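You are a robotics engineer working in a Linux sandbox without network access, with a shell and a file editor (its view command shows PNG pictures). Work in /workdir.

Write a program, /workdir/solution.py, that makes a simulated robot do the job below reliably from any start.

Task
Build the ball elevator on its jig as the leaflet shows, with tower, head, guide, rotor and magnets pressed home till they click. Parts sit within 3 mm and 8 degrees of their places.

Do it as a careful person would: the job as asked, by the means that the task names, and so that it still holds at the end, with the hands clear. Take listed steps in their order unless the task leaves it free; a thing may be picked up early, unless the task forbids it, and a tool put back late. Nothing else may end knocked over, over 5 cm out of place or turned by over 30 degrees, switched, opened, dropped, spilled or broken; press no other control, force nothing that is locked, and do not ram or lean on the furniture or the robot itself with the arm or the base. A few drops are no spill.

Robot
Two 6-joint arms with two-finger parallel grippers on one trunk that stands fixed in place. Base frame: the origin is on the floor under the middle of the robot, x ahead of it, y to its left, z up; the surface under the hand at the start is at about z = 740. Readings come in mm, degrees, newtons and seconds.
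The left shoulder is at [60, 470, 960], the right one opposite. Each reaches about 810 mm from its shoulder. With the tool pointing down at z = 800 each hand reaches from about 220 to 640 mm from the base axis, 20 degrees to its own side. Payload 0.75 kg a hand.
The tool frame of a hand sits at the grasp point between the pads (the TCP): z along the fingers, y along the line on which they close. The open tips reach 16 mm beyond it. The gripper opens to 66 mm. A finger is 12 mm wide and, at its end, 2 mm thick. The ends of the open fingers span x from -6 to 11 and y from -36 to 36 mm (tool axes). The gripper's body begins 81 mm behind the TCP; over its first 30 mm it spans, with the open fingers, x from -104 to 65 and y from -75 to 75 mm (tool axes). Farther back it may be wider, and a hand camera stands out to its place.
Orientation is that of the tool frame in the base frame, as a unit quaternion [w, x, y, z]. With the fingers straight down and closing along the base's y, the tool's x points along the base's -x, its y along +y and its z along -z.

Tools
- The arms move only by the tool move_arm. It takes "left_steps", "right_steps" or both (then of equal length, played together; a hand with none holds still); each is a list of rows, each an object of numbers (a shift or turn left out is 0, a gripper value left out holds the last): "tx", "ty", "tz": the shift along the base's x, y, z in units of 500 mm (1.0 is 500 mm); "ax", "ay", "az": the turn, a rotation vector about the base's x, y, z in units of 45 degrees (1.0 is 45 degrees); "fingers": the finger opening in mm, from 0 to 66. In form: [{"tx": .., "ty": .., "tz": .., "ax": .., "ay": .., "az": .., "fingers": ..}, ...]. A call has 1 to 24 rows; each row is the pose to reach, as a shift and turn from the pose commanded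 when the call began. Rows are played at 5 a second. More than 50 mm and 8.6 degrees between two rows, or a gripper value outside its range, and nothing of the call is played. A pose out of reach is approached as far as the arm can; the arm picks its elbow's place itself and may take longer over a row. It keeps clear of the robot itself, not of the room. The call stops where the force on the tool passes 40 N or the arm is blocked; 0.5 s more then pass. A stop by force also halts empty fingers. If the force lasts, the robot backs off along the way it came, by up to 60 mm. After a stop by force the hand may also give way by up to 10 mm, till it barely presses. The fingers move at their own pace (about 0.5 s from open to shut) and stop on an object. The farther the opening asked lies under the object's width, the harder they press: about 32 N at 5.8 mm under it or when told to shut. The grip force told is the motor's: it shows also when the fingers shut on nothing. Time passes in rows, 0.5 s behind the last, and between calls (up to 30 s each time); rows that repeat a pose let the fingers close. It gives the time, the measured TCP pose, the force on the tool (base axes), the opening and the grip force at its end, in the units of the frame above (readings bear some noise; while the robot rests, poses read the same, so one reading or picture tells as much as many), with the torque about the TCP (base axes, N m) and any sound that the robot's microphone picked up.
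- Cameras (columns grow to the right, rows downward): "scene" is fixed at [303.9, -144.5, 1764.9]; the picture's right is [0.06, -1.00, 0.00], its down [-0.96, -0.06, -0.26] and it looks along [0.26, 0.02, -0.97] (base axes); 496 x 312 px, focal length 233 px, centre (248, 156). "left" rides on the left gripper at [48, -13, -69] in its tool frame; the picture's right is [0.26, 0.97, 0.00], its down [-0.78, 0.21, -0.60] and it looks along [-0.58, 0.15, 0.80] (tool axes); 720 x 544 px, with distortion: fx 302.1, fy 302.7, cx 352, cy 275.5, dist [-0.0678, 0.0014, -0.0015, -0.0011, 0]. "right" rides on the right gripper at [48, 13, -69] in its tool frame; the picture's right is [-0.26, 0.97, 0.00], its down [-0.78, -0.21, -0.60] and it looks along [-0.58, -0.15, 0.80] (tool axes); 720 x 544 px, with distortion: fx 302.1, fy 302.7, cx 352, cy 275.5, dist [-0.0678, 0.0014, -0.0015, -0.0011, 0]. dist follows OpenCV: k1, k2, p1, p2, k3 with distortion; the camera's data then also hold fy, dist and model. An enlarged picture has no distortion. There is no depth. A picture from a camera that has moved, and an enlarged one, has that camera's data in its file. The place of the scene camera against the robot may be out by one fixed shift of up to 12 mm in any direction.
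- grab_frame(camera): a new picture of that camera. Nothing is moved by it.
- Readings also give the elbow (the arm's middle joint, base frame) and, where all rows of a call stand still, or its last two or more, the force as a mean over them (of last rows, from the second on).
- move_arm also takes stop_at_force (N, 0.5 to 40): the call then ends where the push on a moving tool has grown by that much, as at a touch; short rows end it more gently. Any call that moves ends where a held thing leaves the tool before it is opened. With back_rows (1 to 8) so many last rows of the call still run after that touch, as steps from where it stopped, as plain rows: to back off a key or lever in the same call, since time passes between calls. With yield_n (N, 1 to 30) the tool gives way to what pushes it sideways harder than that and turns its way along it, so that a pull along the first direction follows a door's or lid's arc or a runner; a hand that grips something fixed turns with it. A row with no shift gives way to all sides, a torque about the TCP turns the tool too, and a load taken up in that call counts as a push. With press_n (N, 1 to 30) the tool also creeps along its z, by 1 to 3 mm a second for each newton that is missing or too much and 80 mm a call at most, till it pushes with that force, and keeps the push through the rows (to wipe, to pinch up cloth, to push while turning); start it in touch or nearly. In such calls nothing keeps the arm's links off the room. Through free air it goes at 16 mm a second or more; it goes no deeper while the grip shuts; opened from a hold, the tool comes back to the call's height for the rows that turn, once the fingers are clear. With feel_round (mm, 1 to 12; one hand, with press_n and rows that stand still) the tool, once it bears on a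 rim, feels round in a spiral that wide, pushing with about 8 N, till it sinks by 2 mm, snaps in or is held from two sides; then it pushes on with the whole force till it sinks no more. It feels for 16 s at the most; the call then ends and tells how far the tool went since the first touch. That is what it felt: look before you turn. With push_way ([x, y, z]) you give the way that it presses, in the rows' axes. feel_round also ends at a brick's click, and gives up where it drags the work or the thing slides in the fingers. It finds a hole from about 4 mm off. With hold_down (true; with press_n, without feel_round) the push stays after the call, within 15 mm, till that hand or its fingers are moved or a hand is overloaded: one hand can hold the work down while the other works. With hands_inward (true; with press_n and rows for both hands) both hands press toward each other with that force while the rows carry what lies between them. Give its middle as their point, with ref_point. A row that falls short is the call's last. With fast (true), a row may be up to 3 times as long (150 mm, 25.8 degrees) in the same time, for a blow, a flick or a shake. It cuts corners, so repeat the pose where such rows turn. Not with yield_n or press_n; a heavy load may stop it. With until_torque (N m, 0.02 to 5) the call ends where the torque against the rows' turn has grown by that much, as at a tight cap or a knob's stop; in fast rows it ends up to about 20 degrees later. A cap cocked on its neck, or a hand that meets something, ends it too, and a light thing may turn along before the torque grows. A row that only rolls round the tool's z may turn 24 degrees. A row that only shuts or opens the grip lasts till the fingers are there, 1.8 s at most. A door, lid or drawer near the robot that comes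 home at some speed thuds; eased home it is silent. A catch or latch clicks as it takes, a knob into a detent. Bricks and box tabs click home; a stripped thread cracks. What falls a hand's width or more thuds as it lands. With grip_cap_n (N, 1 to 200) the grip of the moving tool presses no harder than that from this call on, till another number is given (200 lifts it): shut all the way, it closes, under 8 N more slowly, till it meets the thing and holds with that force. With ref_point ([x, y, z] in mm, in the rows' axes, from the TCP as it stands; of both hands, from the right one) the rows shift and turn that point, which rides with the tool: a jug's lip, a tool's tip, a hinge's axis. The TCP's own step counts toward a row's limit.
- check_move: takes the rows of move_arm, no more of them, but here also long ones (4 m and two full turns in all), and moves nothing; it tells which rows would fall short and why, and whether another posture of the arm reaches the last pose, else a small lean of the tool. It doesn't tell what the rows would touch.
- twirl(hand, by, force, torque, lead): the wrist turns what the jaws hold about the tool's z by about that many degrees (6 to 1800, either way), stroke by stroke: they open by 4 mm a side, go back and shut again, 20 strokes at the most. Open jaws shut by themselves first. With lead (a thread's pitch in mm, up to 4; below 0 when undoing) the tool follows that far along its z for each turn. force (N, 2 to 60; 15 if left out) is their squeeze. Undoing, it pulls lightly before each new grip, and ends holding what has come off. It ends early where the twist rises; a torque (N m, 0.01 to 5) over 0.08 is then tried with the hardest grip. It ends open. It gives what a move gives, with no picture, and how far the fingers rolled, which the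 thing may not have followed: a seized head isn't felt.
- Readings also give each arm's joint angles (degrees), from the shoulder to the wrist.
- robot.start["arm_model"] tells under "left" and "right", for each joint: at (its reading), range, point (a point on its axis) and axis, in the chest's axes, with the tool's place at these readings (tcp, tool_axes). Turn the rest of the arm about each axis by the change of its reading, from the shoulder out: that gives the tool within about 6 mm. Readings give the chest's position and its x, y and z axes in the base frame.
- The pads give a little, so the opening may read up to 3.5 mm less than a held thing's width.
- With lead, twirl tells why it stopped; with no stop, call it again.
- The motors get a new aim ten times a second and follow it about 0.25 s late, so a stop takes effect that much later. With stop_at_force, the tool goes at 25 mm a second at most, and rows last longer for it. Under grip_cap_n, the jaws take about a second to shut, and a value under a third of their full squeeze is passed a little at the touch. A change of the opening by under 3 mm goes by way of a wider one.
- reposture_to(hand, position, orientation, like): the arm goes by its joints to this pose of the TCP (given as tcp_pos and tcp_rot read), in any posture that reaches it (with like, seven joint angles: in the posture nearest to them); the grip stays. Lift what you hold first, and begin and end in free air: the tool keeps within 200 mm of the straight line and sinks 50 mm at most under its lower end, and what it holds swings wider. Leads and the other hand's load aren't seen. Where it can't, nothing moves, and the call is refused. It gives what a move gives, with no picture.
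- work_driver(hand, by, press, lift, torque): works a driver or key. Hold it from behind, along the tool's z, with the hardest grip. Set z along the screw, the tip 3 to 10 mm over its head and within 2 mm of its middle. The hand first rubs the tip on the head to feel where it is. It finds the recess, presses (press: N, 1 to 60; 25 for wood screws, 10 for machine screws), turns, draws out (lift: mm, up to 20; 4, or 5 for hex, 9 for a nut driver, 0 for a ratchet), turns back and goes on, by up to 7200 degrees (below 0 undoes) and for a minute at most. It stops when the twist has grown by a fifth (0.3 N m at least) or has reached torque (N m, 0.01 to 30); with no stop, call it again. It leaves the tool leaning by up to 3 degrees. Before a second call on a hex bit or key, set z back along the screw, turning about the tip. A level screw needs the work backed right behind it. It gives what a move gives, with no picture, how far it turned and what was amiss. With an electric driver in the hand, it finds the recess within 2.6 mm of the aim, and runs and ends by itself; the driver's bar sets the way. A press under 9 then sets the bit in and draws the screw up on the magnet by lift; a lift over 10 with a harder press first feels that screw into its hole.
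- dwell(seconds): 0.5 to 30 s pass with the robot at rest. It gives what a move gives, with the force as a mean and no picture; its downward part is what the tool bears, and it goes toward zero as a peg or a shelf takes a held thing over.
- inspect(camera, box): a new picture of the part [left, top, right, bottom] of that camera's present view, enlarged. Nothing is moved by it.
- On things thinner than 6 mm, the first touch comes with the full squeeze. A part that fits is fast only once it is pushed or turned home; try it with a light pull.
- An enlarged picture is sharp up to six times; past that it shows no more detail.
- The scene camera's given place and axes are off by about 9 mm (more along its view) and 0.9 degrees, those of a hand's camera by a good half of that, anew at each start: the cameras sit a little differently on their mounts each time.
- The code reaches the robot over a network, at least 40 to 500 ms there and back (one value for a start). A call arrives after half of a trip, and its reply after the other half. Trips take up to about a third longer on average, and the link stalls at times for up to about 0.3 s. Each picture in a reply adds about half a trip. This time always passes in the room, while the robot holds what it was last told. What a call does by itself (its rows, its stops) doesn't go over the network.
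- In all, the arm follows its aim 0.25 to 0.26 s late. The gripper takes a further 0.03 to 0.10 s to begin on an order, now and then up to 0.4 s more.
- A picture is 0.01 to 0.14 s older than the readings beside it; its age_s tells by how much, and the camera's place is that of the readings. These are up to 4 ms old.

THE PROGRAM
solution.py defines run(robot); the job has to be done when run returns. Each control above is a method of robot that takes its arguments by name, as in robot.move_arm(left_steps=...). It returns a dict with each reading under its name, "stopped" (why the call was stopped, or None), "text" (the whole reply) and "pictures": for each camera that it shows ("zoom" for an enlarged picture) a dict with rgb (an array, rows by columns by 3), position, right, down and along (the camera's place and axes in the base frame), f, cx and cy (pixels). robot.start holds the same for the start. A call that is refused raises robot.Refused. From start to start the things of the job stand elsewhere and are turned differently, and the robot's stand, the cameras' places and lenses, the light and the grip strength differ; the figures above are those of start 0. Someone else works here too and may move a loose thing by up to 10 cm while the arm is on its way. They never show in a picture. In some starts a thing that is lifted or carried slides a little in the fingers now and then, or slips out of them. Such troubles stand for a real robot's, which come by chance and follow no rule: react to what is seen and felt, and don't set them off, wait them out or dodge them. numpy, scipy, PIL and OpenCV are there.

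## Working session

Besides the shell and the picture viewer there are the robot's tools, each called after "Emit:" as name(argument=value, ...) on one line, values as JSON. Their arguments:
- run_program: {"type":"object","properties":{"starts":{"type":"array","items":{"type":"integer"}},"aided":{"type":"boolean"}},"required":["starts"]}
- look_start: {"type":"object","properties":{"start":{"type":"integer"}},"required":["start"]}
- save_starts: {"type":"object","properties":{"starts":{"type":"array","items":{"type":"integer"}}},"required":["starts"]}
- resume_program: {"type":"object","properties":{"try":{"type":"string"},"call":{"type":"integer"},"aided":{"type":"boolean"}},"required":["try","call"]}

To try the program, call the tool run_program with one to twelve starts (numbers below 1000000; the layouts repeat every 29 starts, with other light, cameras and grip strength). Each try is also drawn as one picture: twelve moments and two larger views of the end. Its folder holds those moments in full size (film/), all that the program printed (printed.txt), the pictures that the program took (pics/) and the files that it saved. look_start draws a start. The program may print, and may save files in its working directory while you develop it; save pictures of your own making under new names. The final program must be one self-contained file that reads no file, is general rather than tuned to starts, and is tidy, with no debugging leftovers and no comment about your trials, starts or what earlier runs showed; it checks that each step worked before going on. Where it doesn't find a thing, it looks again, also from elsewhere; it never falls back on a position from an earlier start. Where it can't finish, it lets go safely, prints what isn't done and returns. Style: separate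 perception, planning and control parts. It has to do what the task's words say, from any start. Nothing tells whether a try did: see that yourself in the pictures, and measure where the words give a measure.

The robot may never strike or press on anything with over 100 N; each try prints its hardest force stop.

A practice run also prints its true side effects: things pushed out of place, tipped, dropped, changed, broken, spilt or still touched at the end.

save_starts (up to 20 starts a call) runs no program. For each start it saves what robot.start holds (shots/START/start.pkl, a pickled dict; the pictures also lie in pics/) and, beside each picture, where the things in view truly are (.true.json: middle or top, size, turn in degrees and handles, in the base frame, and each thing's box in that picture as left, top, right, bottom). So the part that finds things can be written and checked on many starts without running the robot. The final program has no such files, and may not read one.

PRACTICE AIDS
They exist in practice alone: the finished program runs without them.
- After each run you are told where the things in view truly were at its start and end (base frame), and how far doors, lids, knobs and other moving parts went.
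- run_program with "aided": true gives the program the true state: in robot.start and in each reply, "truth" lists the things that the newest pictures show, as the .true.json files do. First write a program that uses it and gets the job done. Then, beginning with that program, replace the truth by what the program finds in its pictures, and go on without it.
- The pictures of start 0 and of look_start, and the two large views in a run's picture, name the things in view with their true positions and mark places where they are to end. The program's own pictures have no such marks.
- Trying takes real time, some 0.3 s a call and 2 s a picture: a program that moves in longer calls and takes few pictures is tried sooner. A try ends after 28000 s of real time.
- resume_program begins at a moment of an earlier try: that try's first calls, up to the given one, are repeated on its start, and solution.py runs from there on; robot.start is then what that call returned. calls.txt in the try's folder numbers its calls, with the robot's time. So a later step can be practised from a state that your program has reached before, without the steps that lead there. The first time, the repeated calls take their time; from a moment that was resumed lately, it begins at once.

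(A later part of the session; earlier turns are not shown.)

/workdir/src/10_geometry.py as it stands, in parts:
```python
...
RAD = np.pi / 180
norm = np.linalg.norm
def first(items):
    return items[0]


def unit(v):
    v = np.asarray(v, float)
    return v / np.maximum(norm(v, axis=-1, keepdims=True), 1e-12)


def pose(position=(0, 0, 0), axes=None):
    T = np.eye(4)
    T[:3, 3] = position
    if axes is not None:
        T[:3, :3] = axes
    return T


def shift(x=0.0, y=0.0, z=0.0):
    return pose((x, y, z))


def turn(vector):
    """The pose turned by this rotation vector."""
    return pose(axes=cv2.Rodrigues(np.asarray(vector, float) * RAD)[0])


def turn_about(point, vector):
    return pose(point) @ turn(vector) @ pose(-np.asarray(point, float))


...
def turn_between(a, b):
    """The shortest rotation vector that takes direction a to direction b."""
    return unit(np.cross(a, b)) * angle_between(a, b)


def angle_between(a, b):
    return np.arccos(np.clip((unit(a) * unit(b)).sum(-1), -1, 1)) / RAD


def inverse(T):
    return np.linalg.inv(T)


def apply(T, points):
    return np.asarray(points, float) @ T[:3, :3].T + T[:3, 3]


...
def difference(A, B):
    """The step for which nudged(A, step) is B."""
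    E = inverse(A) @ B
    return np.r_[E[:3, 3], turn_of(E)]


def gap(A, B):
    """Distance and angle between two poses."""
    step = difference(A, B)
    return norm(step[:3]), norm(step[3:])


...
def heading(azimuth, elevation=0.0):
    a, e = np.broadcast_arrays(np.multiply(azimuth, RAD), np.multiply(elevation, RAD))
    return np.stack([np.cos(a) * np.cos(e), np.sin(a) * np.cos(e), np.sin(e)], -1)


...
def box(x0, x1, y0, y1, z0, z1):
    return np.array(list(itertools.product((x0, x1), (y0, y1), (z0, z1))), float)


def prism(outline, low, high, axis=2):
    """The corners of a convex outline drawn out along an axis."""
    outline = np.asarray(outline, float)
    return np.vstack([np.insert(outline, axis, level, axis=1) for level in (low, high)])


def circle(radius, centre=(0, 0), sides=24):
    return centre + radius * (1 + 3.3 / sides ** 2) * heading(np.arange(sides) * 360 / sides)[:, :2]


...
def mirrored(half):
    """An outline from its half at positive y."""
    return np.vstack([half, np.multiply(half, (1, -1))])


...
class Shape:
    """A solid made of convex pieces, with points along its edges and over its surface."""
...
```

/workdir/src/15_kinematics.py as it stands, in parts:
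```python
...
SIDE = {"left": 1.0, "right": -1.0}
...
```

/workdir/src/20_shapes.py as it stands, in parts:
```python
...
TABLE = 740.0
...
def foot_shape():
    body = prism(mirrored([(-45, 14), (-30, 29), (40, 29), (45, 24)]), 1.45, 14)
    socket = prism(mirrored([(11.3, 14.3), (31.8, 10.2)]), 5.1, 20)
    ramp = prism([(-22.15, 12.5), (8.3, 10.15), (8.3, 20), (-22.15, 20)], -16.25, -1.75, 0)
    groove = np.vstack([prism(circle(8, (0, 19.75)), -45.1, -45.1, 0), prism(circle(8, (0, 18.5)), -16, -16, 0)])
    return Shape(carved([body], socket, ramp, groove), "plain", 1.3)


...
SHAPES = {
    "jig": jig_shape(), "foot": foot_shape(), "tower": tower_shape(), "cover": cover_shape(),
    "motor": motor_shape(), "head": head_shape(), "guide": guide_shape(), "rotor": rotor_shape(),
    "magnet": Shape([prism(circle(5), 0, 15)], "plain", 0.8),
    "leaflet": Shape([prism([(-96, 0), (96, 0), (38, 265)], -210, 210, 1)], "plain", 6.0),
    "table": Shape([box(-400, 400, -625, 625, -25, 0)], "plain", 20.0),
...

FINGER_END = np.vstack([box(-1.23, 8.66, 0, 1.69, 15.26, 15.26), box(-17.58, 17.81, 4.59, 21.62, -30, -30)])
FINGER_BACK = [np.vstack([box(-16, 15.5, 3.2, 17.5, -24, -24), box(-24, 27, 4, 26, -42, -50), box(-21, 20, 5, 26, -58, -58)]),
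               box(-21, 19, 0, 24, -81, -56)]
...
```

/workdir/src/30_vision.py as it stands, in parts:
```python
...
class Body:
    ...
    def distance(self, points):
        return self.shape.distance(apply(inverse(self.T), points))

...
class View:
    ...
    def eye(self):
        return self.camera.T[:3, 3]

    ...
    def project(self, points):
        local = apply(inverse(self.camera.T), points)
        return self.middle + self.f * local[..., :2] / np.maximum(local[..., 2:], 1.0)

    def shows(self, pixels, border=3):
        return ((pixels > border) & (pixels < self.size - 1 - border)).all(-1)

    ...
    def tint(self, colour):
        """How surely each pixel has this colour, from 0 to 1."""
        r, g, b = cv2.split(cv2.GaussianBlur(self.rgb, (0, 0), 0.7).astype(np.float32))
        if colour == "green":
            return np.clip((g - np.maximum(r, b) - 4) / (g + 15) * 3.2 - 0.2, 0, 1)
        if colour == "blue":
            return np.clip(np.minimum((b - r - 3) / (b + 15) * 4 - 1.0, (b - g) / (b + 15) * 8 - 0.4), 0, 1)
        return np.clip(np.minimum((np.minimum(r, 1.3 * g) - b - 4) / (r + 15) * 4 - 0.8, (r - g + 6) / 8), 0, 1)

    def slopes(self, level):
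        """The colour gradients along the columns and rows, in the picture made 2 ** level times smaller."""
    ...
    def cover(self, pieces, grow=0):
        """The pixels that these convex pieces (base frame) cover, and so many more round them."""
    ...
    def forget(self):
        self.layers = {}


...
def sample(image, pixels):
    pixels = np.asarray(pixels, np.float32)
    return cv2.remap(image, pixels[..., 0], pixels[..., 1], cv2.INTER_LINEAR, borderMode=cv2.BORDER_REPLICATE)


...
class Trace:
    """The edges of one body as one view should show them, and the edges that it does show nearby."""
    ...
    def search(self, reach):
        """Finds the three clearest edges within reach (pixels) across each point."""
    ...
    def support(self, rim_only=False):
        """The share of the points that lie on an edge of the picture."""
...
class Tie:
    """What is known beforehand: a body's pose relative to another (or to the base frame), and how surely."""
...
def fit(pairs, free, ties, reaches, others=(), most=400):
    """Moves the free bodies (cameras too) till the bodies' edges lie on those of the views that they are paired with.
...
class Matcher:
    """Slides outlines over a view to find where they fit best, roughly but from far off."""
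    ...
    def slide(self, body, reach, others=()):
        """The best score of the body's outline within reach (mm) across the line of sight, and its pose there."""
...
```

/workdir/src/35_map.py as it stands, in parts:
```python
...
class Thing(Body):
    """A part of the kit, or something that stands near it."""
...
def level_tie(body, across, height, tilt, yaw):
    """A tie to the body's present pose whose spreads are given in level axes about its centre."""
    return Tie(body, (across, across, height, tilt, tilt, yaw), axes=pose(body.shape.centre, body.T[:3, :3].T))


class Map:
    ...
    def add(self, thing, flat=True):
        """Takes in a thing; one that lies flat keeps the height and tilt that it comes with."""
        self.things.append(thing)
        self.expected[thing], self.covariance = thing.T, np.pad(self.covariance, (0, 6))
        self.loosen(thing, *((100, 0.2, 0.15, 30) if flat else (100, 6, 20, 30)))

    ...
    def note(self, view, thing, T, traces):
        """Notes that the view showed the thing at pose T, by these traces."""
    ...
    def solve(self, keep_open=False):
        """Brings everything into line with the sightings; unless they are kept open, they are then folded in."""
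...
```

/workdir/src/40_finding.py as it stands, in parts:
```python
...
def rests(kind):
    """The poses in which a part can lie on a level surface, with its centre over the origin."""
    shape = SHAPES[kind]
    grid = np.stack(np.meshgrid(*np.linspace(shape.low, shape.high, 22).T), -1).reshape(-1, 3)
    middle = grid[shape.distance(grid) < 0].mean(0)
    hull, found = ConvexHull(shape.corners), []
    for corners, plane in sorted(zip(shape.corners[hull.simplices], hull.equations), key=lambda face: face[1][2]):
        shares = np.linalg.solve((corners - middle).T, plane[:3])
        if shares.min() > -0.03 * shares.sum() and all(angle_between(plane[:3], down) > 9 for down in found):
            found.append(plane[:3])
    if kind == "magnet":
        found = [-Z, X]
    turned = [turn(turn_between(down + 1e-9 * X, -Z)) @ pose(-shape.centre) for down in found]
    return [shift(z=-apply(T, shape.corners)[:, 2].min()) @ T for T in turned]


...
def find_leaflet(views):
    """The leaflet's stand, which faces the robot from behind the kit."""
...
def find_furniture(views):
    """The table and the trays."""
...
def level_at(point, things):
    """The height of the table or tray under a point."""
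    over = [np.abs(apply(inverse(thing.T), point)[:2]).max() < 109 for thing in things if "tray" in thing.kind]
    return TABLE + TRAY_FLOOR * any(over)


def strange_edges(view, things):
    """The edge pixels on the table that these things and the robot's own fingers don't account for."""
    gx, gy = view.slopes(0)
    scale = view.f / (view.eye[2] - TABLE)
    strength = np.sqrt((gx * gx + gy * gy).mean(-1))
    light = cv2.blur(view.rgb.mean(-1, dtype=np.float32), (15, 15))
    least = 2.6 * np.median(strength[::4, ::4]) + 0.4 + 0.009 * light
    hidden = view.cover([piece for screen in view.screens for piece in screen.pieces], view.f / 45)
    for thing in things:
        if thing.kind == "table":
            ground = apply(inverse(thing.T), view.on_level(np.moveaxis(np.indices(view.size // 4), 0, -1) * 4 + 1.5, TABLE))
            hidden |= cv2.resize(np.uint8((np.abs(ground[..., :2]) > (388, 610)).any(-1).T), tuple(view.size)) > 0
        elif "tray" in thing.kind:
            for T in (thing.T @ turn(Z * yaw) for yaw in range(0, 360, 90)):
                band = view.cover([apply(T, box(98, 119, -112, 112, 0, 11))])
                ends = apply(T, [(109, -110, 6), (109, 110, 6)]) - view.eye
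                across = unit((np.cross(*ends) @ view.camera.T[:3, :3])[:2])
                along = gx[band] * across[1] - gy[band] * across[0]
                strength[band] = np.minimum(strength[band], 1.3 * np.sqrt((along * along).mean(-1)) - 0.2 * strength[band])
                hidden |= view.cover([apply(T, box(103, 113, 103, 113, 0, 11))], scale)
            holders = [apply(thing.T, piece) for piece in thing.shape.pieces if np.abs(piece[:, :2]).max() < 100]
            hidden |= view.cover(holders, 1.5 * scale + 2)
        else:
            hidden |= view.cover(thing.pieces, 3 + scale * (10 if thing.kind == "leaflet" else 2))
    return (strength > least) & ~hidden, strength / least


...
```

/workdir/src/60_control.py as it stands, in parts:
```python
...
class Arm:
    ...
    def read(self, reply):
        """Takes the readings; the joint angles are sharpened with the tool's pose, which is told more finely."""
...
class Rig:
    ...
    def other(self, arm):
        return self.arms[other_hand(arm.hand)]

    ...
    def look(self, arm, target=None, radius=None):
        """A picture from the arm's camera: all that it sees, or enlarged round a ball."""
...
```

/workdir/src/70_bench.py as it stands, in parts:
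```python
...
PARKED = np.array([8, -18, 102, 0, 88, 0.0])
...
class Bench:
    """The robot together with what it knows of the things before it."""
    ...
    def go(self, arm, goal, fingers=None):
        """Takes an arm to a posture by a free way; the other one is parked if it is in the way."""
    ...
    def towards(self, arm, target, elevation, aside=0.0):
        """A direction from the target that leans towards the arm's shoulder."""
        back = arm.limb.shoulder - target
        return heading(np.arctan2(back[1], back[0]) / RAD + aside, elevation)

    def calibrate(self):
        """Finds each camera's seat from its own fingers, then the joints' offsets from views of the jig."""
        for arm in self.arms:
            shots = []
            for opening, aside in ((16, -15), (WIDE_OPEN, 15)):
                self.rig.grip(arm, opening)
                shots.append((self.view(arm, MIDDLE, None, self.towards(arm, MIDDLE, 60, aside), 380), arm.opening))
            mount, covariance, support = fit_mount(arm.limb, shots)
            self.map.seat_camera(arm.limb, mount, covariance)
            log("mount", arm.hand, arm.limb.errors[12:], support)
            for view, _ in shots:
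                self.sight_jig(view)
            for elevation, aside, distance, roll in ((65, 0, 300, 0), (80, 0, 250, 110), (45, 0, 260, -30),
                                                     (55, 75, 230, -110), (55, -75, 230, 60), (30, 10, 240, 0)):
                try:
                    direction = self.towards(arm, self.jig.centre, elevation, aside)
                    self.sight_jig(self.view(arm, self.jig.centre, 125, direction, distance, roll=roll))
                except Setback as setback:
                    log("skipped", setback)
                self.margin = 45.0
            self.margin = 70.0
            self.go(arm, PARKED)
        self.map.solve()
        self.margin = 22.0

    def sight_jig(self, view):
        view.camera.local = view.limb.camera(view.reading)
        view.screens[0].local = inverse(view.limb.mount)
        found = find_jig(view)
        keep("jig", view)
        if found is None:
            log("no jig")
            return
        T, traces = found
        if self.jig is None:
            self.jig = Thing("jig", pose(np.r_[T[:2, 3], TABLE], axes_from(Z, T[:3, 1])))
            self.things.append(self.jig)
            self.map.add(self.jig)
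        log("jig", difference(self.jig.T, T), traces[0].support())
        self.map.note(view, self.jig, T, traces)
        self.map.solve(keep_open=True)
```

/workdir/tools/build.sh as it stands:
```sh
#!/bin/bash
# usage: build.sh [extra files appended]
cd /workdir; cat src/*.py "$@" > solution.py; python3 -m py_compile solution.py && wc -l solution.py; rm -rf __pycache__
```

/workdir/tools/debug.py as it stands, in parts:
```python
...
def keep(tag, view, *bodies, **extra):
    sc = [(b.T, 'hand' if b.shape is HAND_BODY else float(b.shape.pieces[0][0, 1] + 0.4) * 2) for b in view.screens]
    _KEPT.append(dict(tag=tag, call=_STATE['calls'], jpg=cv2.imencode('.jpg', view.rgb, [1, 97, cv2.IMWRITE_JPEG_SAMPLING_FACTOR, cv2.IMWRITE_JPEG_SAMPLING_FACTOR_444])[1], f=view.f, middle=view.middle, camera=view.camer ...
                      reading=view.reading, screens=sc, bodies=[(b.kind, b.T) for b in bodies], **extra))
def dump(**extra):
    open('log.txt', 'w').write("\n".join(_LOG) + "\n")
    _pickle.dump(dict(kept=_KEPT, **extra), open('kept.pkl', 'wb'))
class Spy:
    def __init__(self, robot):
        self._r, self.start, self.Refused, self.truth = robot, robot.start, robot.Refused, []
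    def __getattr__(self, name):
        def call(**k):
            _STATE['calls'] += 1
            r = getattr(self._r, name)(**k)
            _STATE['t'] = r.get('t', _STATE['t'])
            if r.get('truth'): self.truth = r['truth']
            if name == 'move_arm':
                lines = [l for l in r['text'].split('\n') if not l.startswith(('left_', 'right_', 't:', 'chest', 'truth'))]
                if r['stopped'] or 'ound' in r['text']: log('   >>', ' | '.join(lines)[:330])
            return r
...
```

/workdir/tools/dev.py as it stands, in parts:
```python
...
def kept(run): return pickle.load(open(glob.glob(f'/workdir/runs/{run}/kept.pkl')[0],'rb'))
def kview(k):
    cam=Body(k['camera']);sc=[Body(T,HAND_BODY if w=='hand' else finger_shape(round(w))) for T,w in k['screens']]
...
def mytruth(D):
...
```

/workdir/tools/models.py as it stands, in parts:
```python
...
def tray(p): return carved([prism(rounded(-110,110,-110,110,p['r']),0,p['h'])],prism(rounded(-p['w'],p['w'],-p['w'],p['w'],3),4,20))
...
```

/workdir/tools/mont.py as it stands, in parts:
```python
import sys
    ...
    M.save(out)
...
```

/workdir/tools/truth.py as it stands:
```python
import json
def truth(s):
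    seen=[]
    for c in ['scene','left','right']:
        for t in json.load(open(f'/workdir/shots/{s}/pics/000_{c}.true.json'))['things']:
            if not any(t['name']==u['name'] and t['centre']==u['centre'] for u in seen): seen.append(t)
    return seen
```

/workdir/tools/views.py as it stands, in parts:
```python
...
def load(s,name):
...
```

View /workdir/tmp/a.png

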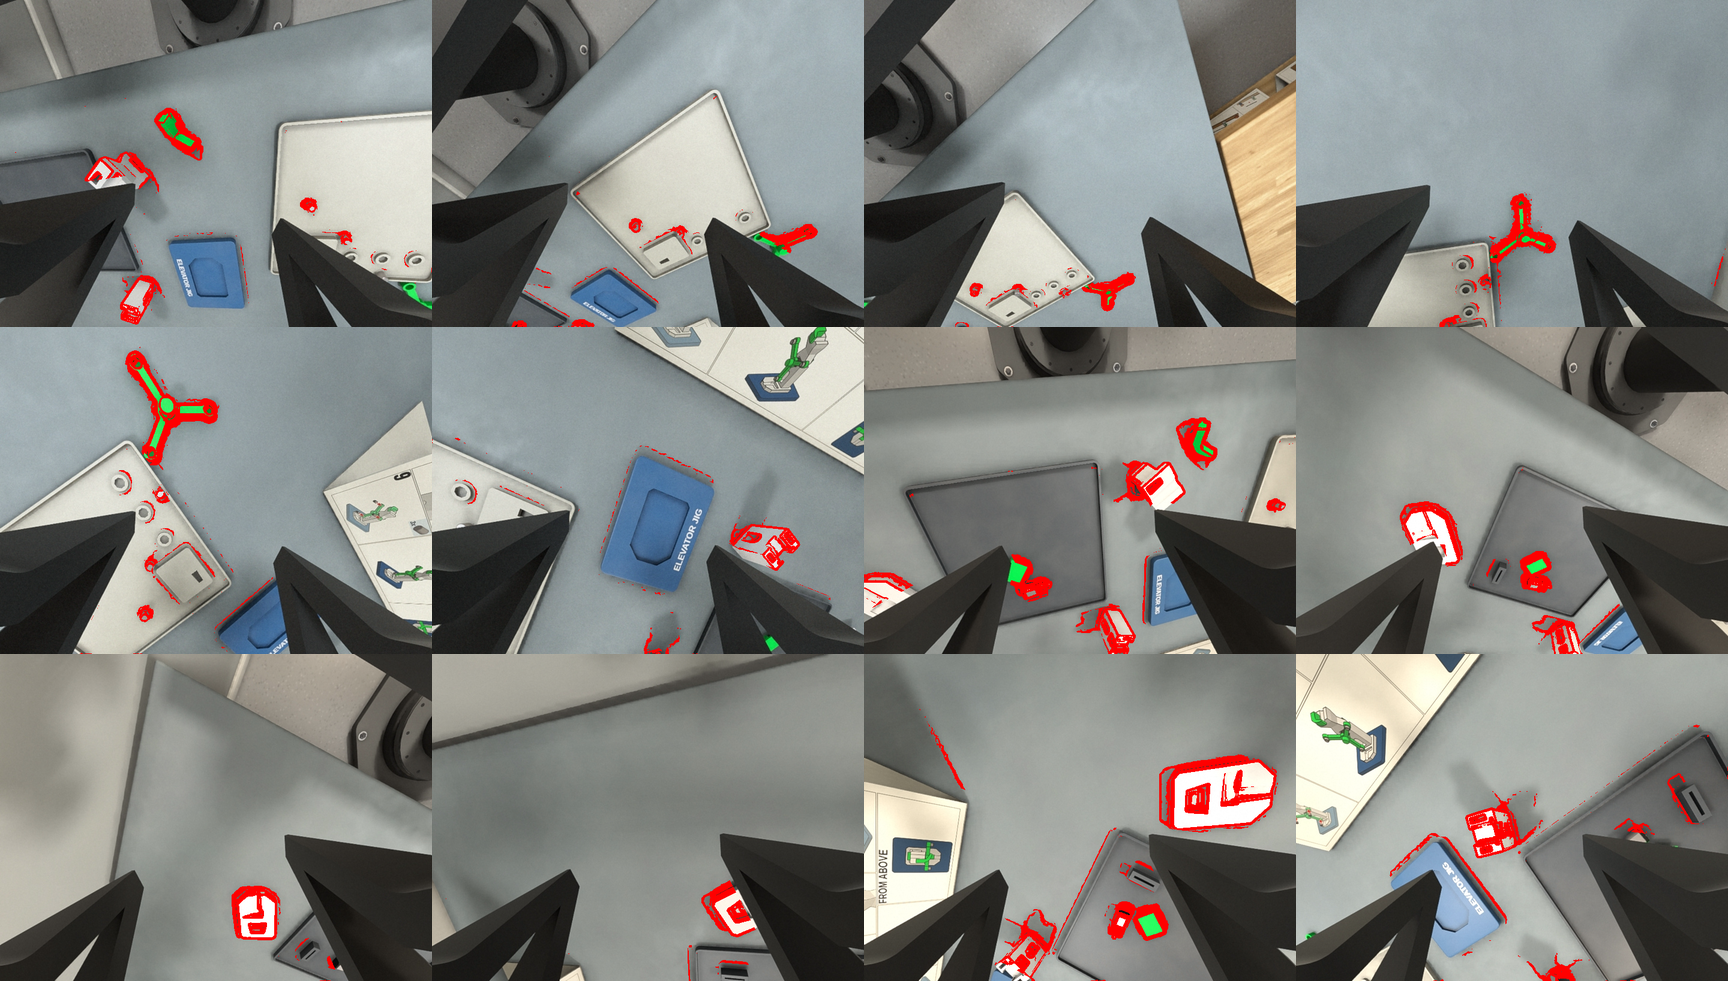

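```bash
cd /workdir && python3 - <<'EOF'
p='/workdir/src/40_finding.py';s=open(p).read()
s=s[:s.index("def strange_edges")]+'''class Clues:
    """Where the views show edges of many directions that no known thing accounts for."""

    GRID = np.float32(np.stack(np.meshgrid(range(150, 900, 4), range(-740, 660, 4), TABLE + 12), -1)[:, :, 0])

    def __init__(self, views, things):
        self.views, self.layers, self.open = views, [], np.ones(self.GRID.shape[:2], bool)
        for view in views:
            gx, gy = (np.take_along_axis(g, np.hypot(*view.slopes(0)).argmax(-1)[..., None], -1)[..., 0] for g in view.slopes(0))
            view.forget()
            strength = np.hypot(gx, gy) + 1e-3
            least = 3 * np.median(strength[::4, ::4]) + 0.6 + 0.012 * cv2.blur(view.rgb.mean(-1, dtype=np.float32), (15, 15))
            weight = np.clip(strength / least - 1, 0, 1.5) / strength ** 2
            self.layers.append(self.shrunk(np.dstack([gx * gx * weight, gy * gy * weight, gx * gy * weight, np.ones_like(gx)])))
            self.hide(view, [piece for screen in view.screens for piece in screen.pieces], 8)
        for thing in things:
            self.explain(thing)

    @staticmethod
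    def shrunk(image):
        return cv2.resize(np.float32(image), None, fx=1 / 3, fy=1 / 3, interpolation=cv2.INTER_AREA)

    def hide(self, view, pieces, grow):
        self.layers[self.views.index(view)] *= 1 - self.shrunk(view.cover(pieces, grow * view.f / 300))[..., None]

    def explain(self, thing):
        pieces = thing.pieces
        if thing.kind == "table":
            self.open &= (np.abs(apply(inverse(thing.T), self.GRID)[..., :2]) < (385, 605)).all(-1)
            return
        if "tray" in thing.kind:
            pieces = [piece for piece, own in zip(pieces, thing.shape.pieces) if np.abs(own[:, :2]).max() < 100]
            pieces += [apply(thing.T @ turn(Z * yaw), box(100, 113, 100, 113, 0, 11)) for yaw in range(0, 360, 90)]
        for view in self.views:
            self.hide(view, pieces, 10 if thing.kind == "leaflet" else 2.5)

    def take(self):
        """The most marked place that hasn't been taken yet, and how marked it is."""
        votes, count = np.zeros(self.open.shape), np.full(self.open.shape, 0.4)
        for view, layer in zip(self.views, self.layers):
            scale = view.f / (view.eye[2] - TABLE)
            pixels = view.project(self.GRID)
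            xx, yy, xy, seen = cv2.split(sample(cv2.GaussianBlur(layer, (0, 0), 1.5 * scale), (pixels - 1) / 3))
            weight = view.shows(pixels) * seen * np.minimum(1, 330 / norm(self.GRID - view.eye, axis=-1)) ** 3
            votes += weight * np.sqrt(scale * np.maximum(xx + yy - 1.1 * np.hypot(xx - yy, 2 * xy), 0))
            count += weight
        votes *= self.open / count
        place = self.GRID.reshape(-1, 3)[votes.argmax()].astype(float)
        self.open &= norm(self.GRID - place, axis=-1) > 16
        return place, votes.max()


def quality(view, body, others=()):
    """How well the view bears out that the body is there, from 0 to 1."""
    trace = Trace(view, body, others, 200)
    if len(trace) < max(8, 0.3 * trace.whole):
        return 0.0
    trace.search(4)
    score = (trace.support() + trace.support(True)) / 2
    inside = view.cover(body.pieces)
    green = view.tint("green") > 0.45
    if body.shape.colour == "green":
        near = view.cover(body.pieces, min(12, 3 * trace.scale))
        near &= ~view.cover([piece for other in view.screens + list(others) for piece in other.pieces
                             if other is not body and other.shape.radius < 70 or other in view.screens])
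        return score * ((inside & green & near).sum() / max(1, ((inside | green) & near).sum())) ** 2
    return score * (1 - max(0.0, green[inside].mean() - 0.2))


def looks_like(view, thing):
    """Whether the colours suit a part that isn't green."""
    inside = view.cover(thing.pieces)
    brass, grey = (view.tint("brass")[inside] > 0.3).mean(), view.rgb.mean(-1)
    if thing.kind == "motor":
        return brass > 0.03
    round_it = view.cover(thing.pieces, 14) & ~inside
    return thing.kind == "magnet" or np.percentile(grey[inside], 75) > 1.05 * np.median(grey[round_it])


def laid_down(view, thing, things):
    """The pose of the thing after it has slid along the line of sight till it lies on the table or a tray."""
    T = thing.T
    for _ in range(2):
        centre = apply(T, thing.shape.centre)
        ray = centre - view.eye
        T = pose(ray / ray[2] * (level_at(centre, things) - apply(T, thing.shape.corners)[:, 2].min())) @ T
    return T


def same_pose(kind, A, B, distance, angle):
    centre = pose(SHAPES[kind].centre)
    if kind == "magnet":
        return gap(A @ centre, B @ centre)[0] < distance and abs(A[:3, 2] @ B[:3, 2]) > np.cos(angle * RAD)
    return any(np.less(gap(A @ twin @ centre, B @ centre), (distance, angle)).all() for twin in twins(kind))


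def guesses(view, kind, spot, things, reach, unusual=False):
    """The likeliest poses of a part that lies within reach (mm) of the spot, each with its quality, the best first."""
    shape, trials = SHAPES[kind], []
    matcher = Matcher(view, shape.colour, view.f / norm(spot - view.eye) * np.clip(shape.radius / 24, 0.6, 2))
    for rest in rests(kind)[:None if unusual else USUAL_RESTS.get(kind, 1)]:
        upright = abs(rest[2, 2]) > 0.99
        period = {"magnet": 10 if upright else 180, "rotor": 120 if upright else 360}.get(kind, 360)
        for yaw in range(0, period, 12):
            thing = Thing(kind, shift(*spot[:2], level_at(spot, things)) @ turn(Z * yaw) @ rest)
            score, thing.local = matcher.slide(thing, reach)
            trials.append((score, thing))
    chosen = []
    for _, thing in sorted(trials, key=first, reverse=True)[:40]:
        if len(chosen) < 8 and not any(same_pose(kind, thing.T, other.T, 5, 14) for other in chosen):
            chosen.append(thing)
    near = [thing for thing in things if thing.kind in PARTS and norm(thing.centre - spot) < 150]
    for thing in chosen:
        thing.local = laid_down(view, thing, things)
        tie = level_tie(thing, 6, 1, 6 if shape.colour == "green" else 2, 10)
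        fit([(view, thing)], [thing], [tie], np.array([3, 2, 1.3, 0.8]) * min(1, 0.4 + shape.radius / 45), near, 100)
    return sorted(((quality(view, thing, near), thing) for thing in chosen), key=first, reverse=True)

'''
s=s.replace("if shares.min() > -0.03 * shares.sum() and all(angle_between(plane[:3], down) > 9 for down in found):","if shares.min() > -0.03 * shares.sum() and all(angle_between(twin[:3, :3] @ plane[:3], down) > 9\n                                                       for down in found for twin in twins(kind)):")
open(p,'w').write(s)
p='/workdir/src/20_shapes.py';s=open(p).read()
s=s.replace('''
FINGER_END =''','''PARTS = ("foot", "tower", "cover", "motor", "head", "guide", "rotor", "magnet", "magnet", "magnet")
USUAL_RESTS = {"cover": 5, "guide": 12, "magnet": 2}


def twins(kind):
    """The turns that leave a part as it looks."""
    if kind == "rotor":
        return [turn(Z * angle) for angle in (0, 120, 240)]
    return [np.eye(4)] + [turn(X * 180)] * (kind == "motor") + [turn_about((0, 0, 7.5), X * 180)] * (kind == "magnet")


FINGER_END =''',1)
open(p,'w').write(s)
p='/workdir/src/30_vision.py';s=open(p).read()
s=s.replace('''        r, g, b = cv2.split(cv2.GaussianBlur(self.rgb, (0, 0), 0.7).astype(np.float32))
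        if colour == "green":
            return np.clip((g - np.maximum(r, b) - 4) / (g + 15) * 3.2 - 0.2, 0, 1)
        if colour == "blue":
            return np.clip(np.minimum((b - r - 3) / (b + 15) * 4 - 1.0, (b - g) / (b + 15) * 8 - 0.4), 0, 1)
        return np.clip(np.minimum((np.minimum(r, 1.3 * g) - b - 4) / (r + 15) * 4 - 0.8, (r - g + 6) / 8), 0, 1)
''','''        if colour not in self.layers:
            r, g, b = cv2.split(cv2.GaussianBlur(self.rgb, (0, 0), 0.7).astype(np.float32))
            if colour == "green":
                tint = (g - np.maximum(r, b) - 4) / (g + 15) * 3.2 - 0.2
            elif colour == "blue":
                tint = np.minimum((b - r - 3) / (b + 15) * 4 - 1.0, (b - g) / (b + 15) * 8 - 0.4)
            else:
                tint = np.minimum((np.minimum(r, 1.3 * g) - b - 4) / (r + 15) * 4 - 0.8, (r - g + 6) / 8)
            self.layers[colour] = np.clip(tint, 0, 1)
        return self.layers[colour]
''')
open(p,'w').write(s)
EOF
cat > tmp/t.py <<'EOF'
exec(open('/workdir/tools/dev.py').read())
log=lambda*a:0
for s in range(10):
    D=kept(f'01[56]_start{s}');V=[kview(k) for k in D['kept'] if k['tag']=='survey'];TT=mytruth(D)
    fn=f'tmp/furn{s}.pkl'
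    if not os.path.exists(fn): pickle.dump([(f.kind,f.T) for f in find_furniture(V)+[find_leaflet([kview(k) for k in D['kept'] if k['tag']=='leaflet']),Thing('jig',D['jig'])]],open(fn,'wb'))
    F=[Thing(*x) for x in pickle.load(open(fn,'rb'))];P=[t for t in TT if t[0] in PARTS]
    t0=time.time();C=Clues(V,F);t1=time.time();out=[]
    for i in range(15):
        p,w=C.take();t=min(P,key=lambda t:norm((t[1]-p)[:2])-SHAPES[t[0]].radius);d=norm((t[1]-p)[:2])
        if d<SHAPES[t[0]].radius+5:
            out.append('%s(%d) %.2f'%(t[0][:3],d,w));b=Thing(t[0],pose(t[1]));r=SHAPES[t[0]].radius*(.7 if t[0] in('tower','head') else 1);b.shape=Shape([prism(circle(r),740-t[1][2],t[1][2]-740)]);C.explain(b)
        else: out.append('- %.2f'%w)
    print(s,'%.1f %.1f'%(t1-t0,time.time()-t1),*out)
EOF
export OMP_NUM_THREADS=1 OPENBLAS_NUM_THREADS=1; time python3 tmp/t.py
```

```text
0 0.6 1.4 rot(59) 1.00 mot(5) 0.85 gui(23) 0.79 cov(21) 0.79 tow(23) 0.66 mag(3) 0.65 mag(0) 0.65 foo(17) 0.62 hea(16) 0.60 mag(1) 0.52 - 0.20 - 0.15 tow(43) 0.15 - 0.15 - 0.14
1 0.6 1.4 mot(6) 0.93 rot(53) 0.93 foo(19) 0.79 gui(24) 0.79 cov(18) 0.72 mag(3) 0.68 mag(1) 0.66 mag(4) 0.63 tow(11) 0.55 hea(23) 0.51 - 0.20 - 0.17 - 0.14 - 0.13 - 0.13
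2 0.8 1.7 mot(7) 0.87 rot(52) 0.87 gui(19) 0.76 foo(17) 0.69 mag(2) 0.62 cov(17) 0.62 mag(1) 0.60 hea(23) 0.58 mag(3) 0.51 tow(17) 0.47 - 0.19 - 0.17 - 0.16 - 0.15 - 0.14
3 0.6 1.4 rot(37) 0.94 mot(6) 0.86 gui(23) 0.76 mag(3) 0.76 mag(2) 0.75 mag(3) 0.75 cov(14) 0.68 foo(28) 0.66 hea(27) 0.59 tow(18) 0.43 - 0.27 - 0.19 - 0.19 - 0.18 - 0.17
4 0.6 1.4 rot(38) 0.91 mot(7) 0.83 gui(20) 0.74 cov(24) 0.63 foo(21) 0.63 hea(18) 0.62 mag(1) 0.62 mag(1) 0.61 mag(2) 0.61 tow(12) 0.48 - 0.24 - 0.20 - 0.19 - 0.17 - 0.17
5 0.6 1.4 mot(5) 0.94 rot(57) 0.90 gui(19) 0.84 mag(4) 0.74 tow(35) 0.74 cov(15) 0.71 mag(3) 0.69 mag(8) 0.66 foo(31) 0.62 hea(19) 0.52 - 0.20 - 0.17 - 0.16 - 0.16 - 0.15
6 0.6 1.5 mot(3) 0.92 rot(52) 0.87 foo(31) 0.76 cov(19) 0.68 gui(21) 0.67 mag(2) 0.65 mag(0) 0.61 hea(20) 0.60 tow(20) 0.60 mag(2) 0.57 - 0.14 - 0.13 - 0.12 - 0.12 - 0.11
7 0.6 1.5 rot(55) 0.93 mot(4) 0.81 gui(24) 0.80 cov(18) 0.69 mag(4) 0.67 mag(6) 0.67 foo(15) 0.65 hea(20) 0.63 mag(3) 0.57 tow(24) 0.39 - 0.16 - 0.16 - 0.15 - 0.13 - 0.13
8 0.7 1.6 mot(8) 0.95 rot(56) 0.89 cov(22) 0.75 gui(22) 0.75 mag(2) 0.69 foo(29) 0.69 mag(2) 0.62 mag(3) 0.59 hea(26) 0.57 tow(29) 0.57 cov(22) 0.28 - 0.22 - 0.20 - 0.16 - 0.15
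9 0.6 1.3 rot(58) 0.98 mot(1) 0.96 gui(17) 0.76 cov(22) 0.74 mag(6) 0.73 mag(7) 0.70 foo(26) 0.68 mag(2) 0.67 hea(19) 0.62 tow(21) 0.44 - 0.16 - 0.16 - 0.16 - 0.16 - 0.15
real	0m54.008s
user	0m50.924s
sys	0m3.064s
```

```bash
cd /workdir && python3 - <<'EOF'
p='/workdir/src/40_finding.py';s=open(p).read()
s=s.rstrip('\n')+'''


def fit_jointly(views, thing, others, reaches=(2.5, 1.6, 1, 0.7)):
    """Fits one thing to several views, each of which may be a little off; gives the mean quality."""
    cameras = [view.camera for view in views]
    before = [camera.local for camera in cameras]
    ties = [level_tie(thing, 5, 3, 12, 12)] + [Tie(camera, (0.35, 0.06)) for camera in cameras]
    fit([(view, thing) for view in views], [thing] + cameras, ties, reaches, others, 100)
    score = np.mean([quality(view, thing, others) for view in views])
    for camera, T in zip(cameras, before):
        camera.local = T
    return score


def best_pose(views, thing, things):
    """The pose that suits all these views best, out of the present one and those that each view suggests."""
    others = [other for other in things if other is not thing]
    near = [other for other in others if other.kind in PARTS and norm(other.centre - thing.centre) < 150]
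    tried, results = [], []

    def attempt(T, reaches=(2.5, 1.6, 1, 0.7)):
        if not any(same_pose(thing.kind, T, known, 2, 7) for known in tried):
            trial = Thing(thing.kind, T)
            results.append((fit_jointly(views, trial, near, reaches), trial.T))
            tried.extend([T, trial.T])

    attempt(thing.T)
    for unusual, view in itertools.product((False, True), views):
        if len(results) > 1 and max(results, key=first)[0] > (0.75 if unusual else 0.88):
            break
        for _, guess in guesses(view, thing.kind, thing.centre, others, 10, unusual)[:3]:
            attempt(guess.T)
        attempt(turn_about(thing.centre, Z * 180) @ thing.T)
    if max(results, key=first)[0] < 0.75:
        for angle, azimuth in itertools.product((15, 32), range(0, 360, 60)):
            attempt(turn_about(thing.centre, heading(azimuth) * angle) @ max(results, key=first)[1], (5, 3.5, 2.5, 1.6, 1, 0.7))
    log("   poses", thing.kind, np.array(sorted([r[0] for r in results])[::-1][:5]))
    return max(results, key=first)


def at_rest(kind, T, things):
    """The pose made to lie exactly on the table or tray, if it nearly does, and whether it lies on a flat face."""
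    shape = SHAPES[kind]
    centre = apply(T, shape.centre)
    ups = np.vstack([T[:3, :3].T, -T[:3, :3].T])
    if kind == "magnet":
        ups = np.vstack([ups[[2, 5]], unit(Z - T[:3, 2] * T[2, 2] + 1e-9 * X)])
    up = ups[ups[:, 2].argmax()]
    flat = angle_between(up, Z) < (8 if kind == "magnet" else 2.5) and kind != "guide"
    if flat:
        T = turn_about(centre, turn_between(up, Z)) @ T
    rise = level_at(centre, things) - apply(T, shape.corners)[:, 2].min()
    return shift(z=rise * (abs(rise) < 2.5)) @ T, flat and abs(rise) < 2.5

'''
open(p,'w').write(s)
p='/workdir/src/20_shapes.py';s=open(p).read()
s=s.replace('''    body = prism(mirrored([(-45, 14), (-30, 29), (40, 29), (45, 24)]), 1.45, 14)
''','''    body = np.vstack([prism(mirrored([(-45, 14), (-30, 29), (40, 29), (45, 24)]), 1.45, 14),
                      prism(mirrored([(-43.5, 13.4), (-29.4, 27.5), (39.4, 27.5), (43.5, 23.4)]), 0, 0)])
''')
open(p,'w').write(s)
p='/workdir/src/35_map.py';s=open(p).read()
s=s.replace("(100, 6, 20, 30)","(100, 0.7, 20, 30)")
open(p,'w').write(s)
p='/workdir/src/70_bench.py';s=open(p).read()
s=s.replace('''        log("jig", difference(self.jig.T, T), traces[0].support())
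        self.map.note(view, self.jig, T, traces)
        self.map.solve(keep_open=True)
''','''        if np.less(gap(self.jig.T, T), (80, 20)).all():
            self.map.note(view, self.jig, T, traces)
            self.map.solve(keep_open=True)

    def nearest_arm(self, point):
        """The arm that suits a look at this point: a free one, and then the nearer one."""
        return min(self.arms, key=lambda arm: norm(arm.limb.shoulder - point) + 1000 * (arm.held is not None))

    def missing(self):
        kinds = [thing.kind for thing in self.things]
        return [kind for kind in dict.fromkeys(PARTS) if kinds.count(kind) < PARTS.count(kind)]

    def sweep(self, aside=0.0):
        """Views that together cover the table."""
        views = []
        for arm in self.arms:
            for x, y in ((590, 90), (340, 90), (340, 290), (590, 290), (580, 470), (340, 460)):
                target = np.array([x, y * SIDE[arm.hand] - 20, TABLE])
                try:
                    views.append(self.view(arm, target, 165, self.towards(arm, target, 72, aside), 300))
                except Setback as setback:
                    log("skipped", setback)
            self.go(arm, PARKED)
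        return views

    def survey(self):
        """Finds the leaflet, the table, the trays and then the parts."""
        back = np.array([760, -40, TABLE + 90])
        self.things.append(find_leaflet([self.view(arm, back, None, self.towards(arm, back, 35, 20 * SIDE[arm.hand]), 520)
                                         for arm in reversed(self.arms)]))
        views = self.sweep()
        self.things += find_furniture(views)
        self.margin = 45.0
        self.follow_clues(views)
        self.margin = 22.0

    def follow_clues(self, views):
        """Takes a close look at each place where these views show something unknown, till all parts are found."""
        clues, puzzles = Clues(views, self.things), []
        while self.missing() and len(puzzles) < 6:
            place, mark = clues.take()
            log("clue", place, mark)
            if mark < 0.22:
                break
            thing = self.identify(place)
            if thing is None:
                puzzles.append(place)
            else:
                clues.explain(thing)
        for place, aside in itertools.product(puzzles[:3], (50, -50)):
            if self.missing():
                self.identify(place, aside, unusual=True)

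    def identify(self, place, aside=0.0, unusual=False):
        """The missing part that lies at this place, if any; it joins the known things."""
        arm = self.nearest_arm(place)
        try:
            wide = self.view(arm, place, 115, self.towards(arm, place, 68, aside), 240)
        except Setback:
            return None
        close, found = self.rig.look(arm, place, 48), []
        keep("wide", wide, place=place), keep("close", close, place=place)
        green = close.tint("green")[close.cover([place + box(-12, 12, -12, 12, -8, 8)])].mean() > 0.03
        for kind in self.missing():
            shape = SHAPES[kind]
            if green or shape.colour != "green":
                view = wide if shape.radius > 35 else close
                score, thing = guesses(view, kind, place, self.things, 0.9 * shape.radius + 5, unusual)[0]
                taken = any(other.distance(apply(thing.T, (shape.skin + shape.centre) / 2)).min() < 0
                            for other in self.things if other.kind in PARTS)
                log("   try", kind, score, looks_like(view, thing), taken)
                if score > 0.5 and not taken and (shape.colour == "green" or looks_like(view, thing)):
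                    found.append((score - 0.25 * (kind == "magnet"), thing))
        if not found:
            return None
        thing = max(found, key=first)[1]
        log("found", thing.kind, thing.centre)
        self.things.append(thing)
        return thing

    def pinpoint(self, thing):
        """Looks at a loose part from three sides and settles its pose; tells whether it is there."""
        arm, views = self.nearest_arm(thing.centre), []
        for elevation, aside in ((50, 65), (75, 0), (50, -65)):
            direction = self.towards(arm, thing.centre, elevation, aside)
            views.append(self.view(arm, thing.centre, thing.shape.radius + 12, direction, 160 + thing.shape.radius, 30))
        score, T = best_pose(views, thing, self.things)
        thing.local, flat = at_rest(thing.kind, T, self.things)
        log("pinpoint", thing.kind, score, flat, difference(T, thing.T))
        for view in views:
            keep("pin", view, thing)
        return score > 0.5
''')
s=s.replace("        self.map.solve()\n        self.margin = 22.0\n","        self.map.solve()\n").replace('        keep("jig", view)\n','')
open(p,'w').write(s)
EOF
cat > exp/c2.py <<'EOF'
def run(robot):
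    robot = Spy(robot); b = Bench(robot)
    try:
        b.calibrate(); b.survey(); log('missing', b.missing())
        for t in sorted(b.things, key=lambda t: t.T[1, 3]):
            if t.kind in PARTS: b.pinpoint(t)
    except Exception: log(_tb.format_exc())
    finally: dump(truth=list(robot.seen.values()), jig=b.jig and b.jig.T, things=[(t.kind, t.T) for t in b.things])
EOF
sed -i "s/            if r.get('truth'): self.truth = r\['truth'\]/            if r.get('truth'): self.truth = r['truth']; self.seen.update({(t['name'], tuple(t['centre'])): t for t in self.truth})/; s/robot.Refused, \[\]$/robot.Refused, []; self.seen = {}/" tools/debug.py; tools/build.sh tools/debug.py exp/c2.py
```

```text
1845 solution.py
```

Emit:
run_program(starts=[6,11], aided=true)

```text
start 6: the program ran to its end; ended at 353 s after 173 calls; force stops 0; side effects: none; picture: runs/017_start6/film.png
truly, at the start (base frame, mm): elevator jig middle [544.0, 32.0, 747.0], turned 2.0 degrees; elevator foot middle [461.0, -397.0, 747.0], turned 31.0 degrees; motor cover middle [445.0, -234.0, 749.0], turned 145.0 degrees; gear motor middle [478.0, -211.0, 752.0], turned -30.0 degrees; elevator tower middle [576.0, -102.0, 776.0], turned -111.0 degrees; chute head middle [351.0, -49.0, 772.0], turned 125.0 degrees; curved ball guide middle [308.0, 33.0, 753.0], turned -167.0 degrees; three-armed rotor middle [597.0, 365.0, 751.0], turned -92.0 degrees; rod magnet middle [417.0, 186.0, 751.0], turned -102.0 degrees; rod magnet middle [469.0, 234.0, 751.0], turned -107.0 degrees; rod magnet middle [535.0, 292.0, 751.0], turned -159.0 degrees; rotor parts tray middle [431.0, 251.0, 746.0], turned -93.0 degrees; elevator parts tray middle [427.0, -214.0, 749.0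], turned -89.0 degrees
truly, at the end (base frame, mm): elevator jig middle [544.0, 32.0, 747.0], turned 2.0 degrees; elevator foot middle [461.0, -397.0, 747.0], turned 31.0 degrees; motor cover middle [445.0, -234.0, 749.0], turned 145.0 degrees; gear motor middle [478.0, -211.0, 752.0], turned -30.0 degrees; elevator tower middle [576.0, -102.0, 776.0], turned -111.0 degrees; chute head middle [351.0, -49.0, 772.0], turned 125.0 degrees; curved ball guide middle [308.0, 33.0, 753.0], turned -167.0 degrees; three-armed rotor middle [597.0, 365.0, 751.0], turned -92.0 degrees; rod magnet middle [417.0, 186.0, 751.0], turned -102.0 degrees; rod magnet middle [469.0, 234.0, 751.0], turned -107.0 degrees; rod magnet middle [535.0, 292.0, 751.0], turned -159.0 degrees; rotor parts tray middle [431.0, 251.0, 746.0], turned -93.0 degrees; black ball middle [517.0, 811.0, 751.0], turned 0.0 degrees; elevator parts tray middle [427.0, -214.0, 749.0], turned -89.0 degrees; ball rest middle [517.0, 832.0, 744.0], turned 0.0 degrees; black ball middle [517.0, 853.0, 751.0], turned 0.0 degrees

start 11: the program ran to its end; ended at 330 s after 171 calls; force stops 0; side effects: none; picture: runs/017_start11/film.png
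truly, at the start (base frame, mm): elevator jig middle [539.0, -13.0, 747.0], turned -78.0 degrees; elevator foot middle [371.0, -214.0, 751.0], turned -101.0 degrees; motor cover middle [487.0, -356.0, 747.0], turned 90.0 degrees; gear motor middle [487.0, -237.0, 752.0], turned -31.0 degrees; elevator tower middle [335.0, -94.0, 776.0], turned -106.0 degrees; chute head middle [328.0, -20.0, 772.0], turned 36.0 degrees; curved ball guide middle [397.0, 323.0, 754.0], turned 149.0 degrees; three-armed rotor middle [368.0, 221.0, 755.0], turned -51.0 degrees; rod magnet middle [459.0, 97.0, 747.0], turned -3.0 degrees; rod magnet middle [514.0, 126.0, 745.0], turned -3.0 degrees; rod magnet middle [575.0, 171.0, 747.0], turned 59.0 degrees; rotor parts tray middle [432.0, 251.0, 746.0], turned -86.0 degrees; elevator parts tray middle [435.0, -240.0, 749.0], turned -90.0 degrees
truly, at the end (base frame, mm): elevator jig middle [539.0, -13.0, 747.0], turned -78.0 degrees; elevator foot middle [371.0, -214.0, 751.0], turned -101.0 degrees; motor cover middle [487.0, -356.0, 747.0], turned 90.0 degrees; gear motor middle [487.0, -237.0, 752.0], turned -31.0 degrees; elevator tower middle [335.0, -94.0, 776.0], turned -106.0 degrees; chute head middle [328.0, -20.0, 772.0], turned 36.0 degrees; curved ball guide middle [397.0, 323.0, 754.0], turned 149.0 degrees; three-armed rotor middle [368.0, 221.0, 755.0], turned -51.0 degrees; rod magnet middle [459.0, 97.0, 747.0], turned -3.0 degrees; rod magnet middle [514.0, 126.0, 745.0], turned -3.0 degrees; rod magnet middle [575.0, 171.0, 747.0], turned 59.0 degrees; rotor parts tray middle [432.0, 251.0, 746.0], turned -86.0 degrees; elevator parts tray middle [435.0, -240.0, 749.0], turned -90.0 degrees; black ball middle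 [517.0, 811.0, 751.0], turned 0.0 degrees
```

```bash
cd /workdir; cat runs/017_start11/log.txt | awk '/try/{printf " %s=%s%s",$5,$6,($7=="True"?"+":"");next}{printf "\n%s",$0}' | cut -c1-200
```

```text
   6     8    0 mount left [ 4.45  0.98  5.61 -0.14  0.47 -0.36] 0.98
  28    61    2 mount right [ 5.47  3.89 -9.12 -0.55  0.74 -0.08] 0.98
  73   154    6 tray 0.69
  73   154    6 tray 0.59
  73   154    7 clue [366. 160. 752.] 0.93 foot=0.39+ tower=0.21 cover=0.23 motor=0.23 head=0.33+ guide=0.11 rotor=0.22 magnet=0.11+
  76   160    9 clue [434. 216. 752.] 0.86 foot=0.23+ tower=0.23+ cover=0.24 motor=0.10 head=0.29+ guide=0.12 rotor=0.33 magnet=0.11+
  79   164   11 clue [ 490. -240.  752.] 0.85 foot=0.24 tower=0.23 motor=0.67+ head=0.24+ magnet=0.78+
  82   170   12 found motor [ 487.   -244.72  751.62]
  82   170   12 clue [350. 244. 752.] 0.82 foot=0.38+ tower=0.18+ cover=0.20 head=0.18+ guide=0.19 rotor=0.91 magnet=0.11+
  85   174   14 found rotor [397.38 206.44 753.05]
  85   174   14 clue [386. 320. 752.] 0.73 foot=0.32+ tower=0.32+ cover=0.21 head=0.33+ guide=0.92 magnet=0.15+
  88   178   16 found guide [407.6  316.8  754.03]
  88   178   16 clue [582. 164. 752.] 0.69 foot=0.25+ tower=0.21 head=0.17 magnet=0.58+
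  91   184   17 found magnet [582.89 160.8  745.38]
  91   184   17 clue [334. -52. 752.] 0.66 foot=0.26+ tower=0.88+ head=0.90+ magnet=0.58+
  94   188   18 found head [331.25 -25.42 772.58]
  94   188   18 clue [462.  88. 752.] 0.66 foot=0.20 tower=0.19 magnet=0.64+
  97   192   18 found magnet [464.49  89.28 746.76]
  97   192   18 clue [334. -72. 752.] 0.64 foot=0.27+ tower=0.89+ magnet=0.69+
 100   195   19 found tower [338.1  -99.94 776.83]
 100   195   19 clue [ 362. -236.  752.] 0.63 foot=0.91+ magnet=0.44+
 103   199   19 found foot [ 371.34 -220.38  751.93]
 103   199   20 clue [518. 128. 752.] 0.62 magnet=0.55+
 106   202   20 found magnet [520.9  115.6  743.49]
 106   202   20 clue [ 466. -368.  752.] 0.62 cover=0.65+
 109   205   20 found cover [ 488.8  -362.45  743.63]
 109   205   20 missing []
 115   215   21    poses cover [0.93 0.6  0.53 0.43 0.38]
 115   215   21 pinpoint cover 0.93 False [ 1.26  0.09  0.1  -0.   -0.   -0.  ]
 121   226   22    poses motor [0.78 0.39 0.32 0.22 0.18]
 121   226   22 pinpoint motor 0.78 True [ 0.    0.    0.47 -0.01  0.02 -0.  ]
 127   238   22    poses foot [0.94 0.45 0.19 0.19]
 127   238   22 pinpoint foot 0.94 True [ 0.02 -0.04 -0.6  -0.3  -0.18  0.  ]
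 133   250   23    poses tower [0.91 0.73 0.16]
 133   250   23 pinpoint tower 0.91 True [ 0.04 -0.04 -1.23 -0.09 -0.08  0.  ]
 139   262   23    poses head [0.88 0.44 0.24 0.22]
 139   262   23 pinpoint head 0.88 True [-0.    0.05 -0.34  0.11  0.01 -0.  ]
 146   277   24    poses magnet [0.94 0.37 0.29]
 146   277   24 pinpoint magnet 0.94 True [-0.05  0.05  1.51  0.51  0.46  0.  ]
 152   291   25    poses magnet [0.82 0.81 0.78 0.69 0.56]
 152   291   25 pinpoint magnet 0.82 False [ 0.61  0.14  0.03  1.05 -4.65 -0.  ]
 158   304   25    poses magnet [0.93 0.38 0.35]
 158   304   25 pinpoint magnet 0.93 True [-0.09  0.04  0.36  0.36  0.72 -0.  ]
 165   318   26    poses rotor [0.92 0.03 0.02 0.  ]
 165   318   26 pinpoint rotor 0.92 True [-0.05 -0.02  2.56 -0.12  0.32  0.  ]
 171   329   26    poses guide [0.92 0.01]
 171   329   26 pinpoint guide 0.92 False [ 0.76 -0.38  1.3   0.    0.   -0.  ]
```

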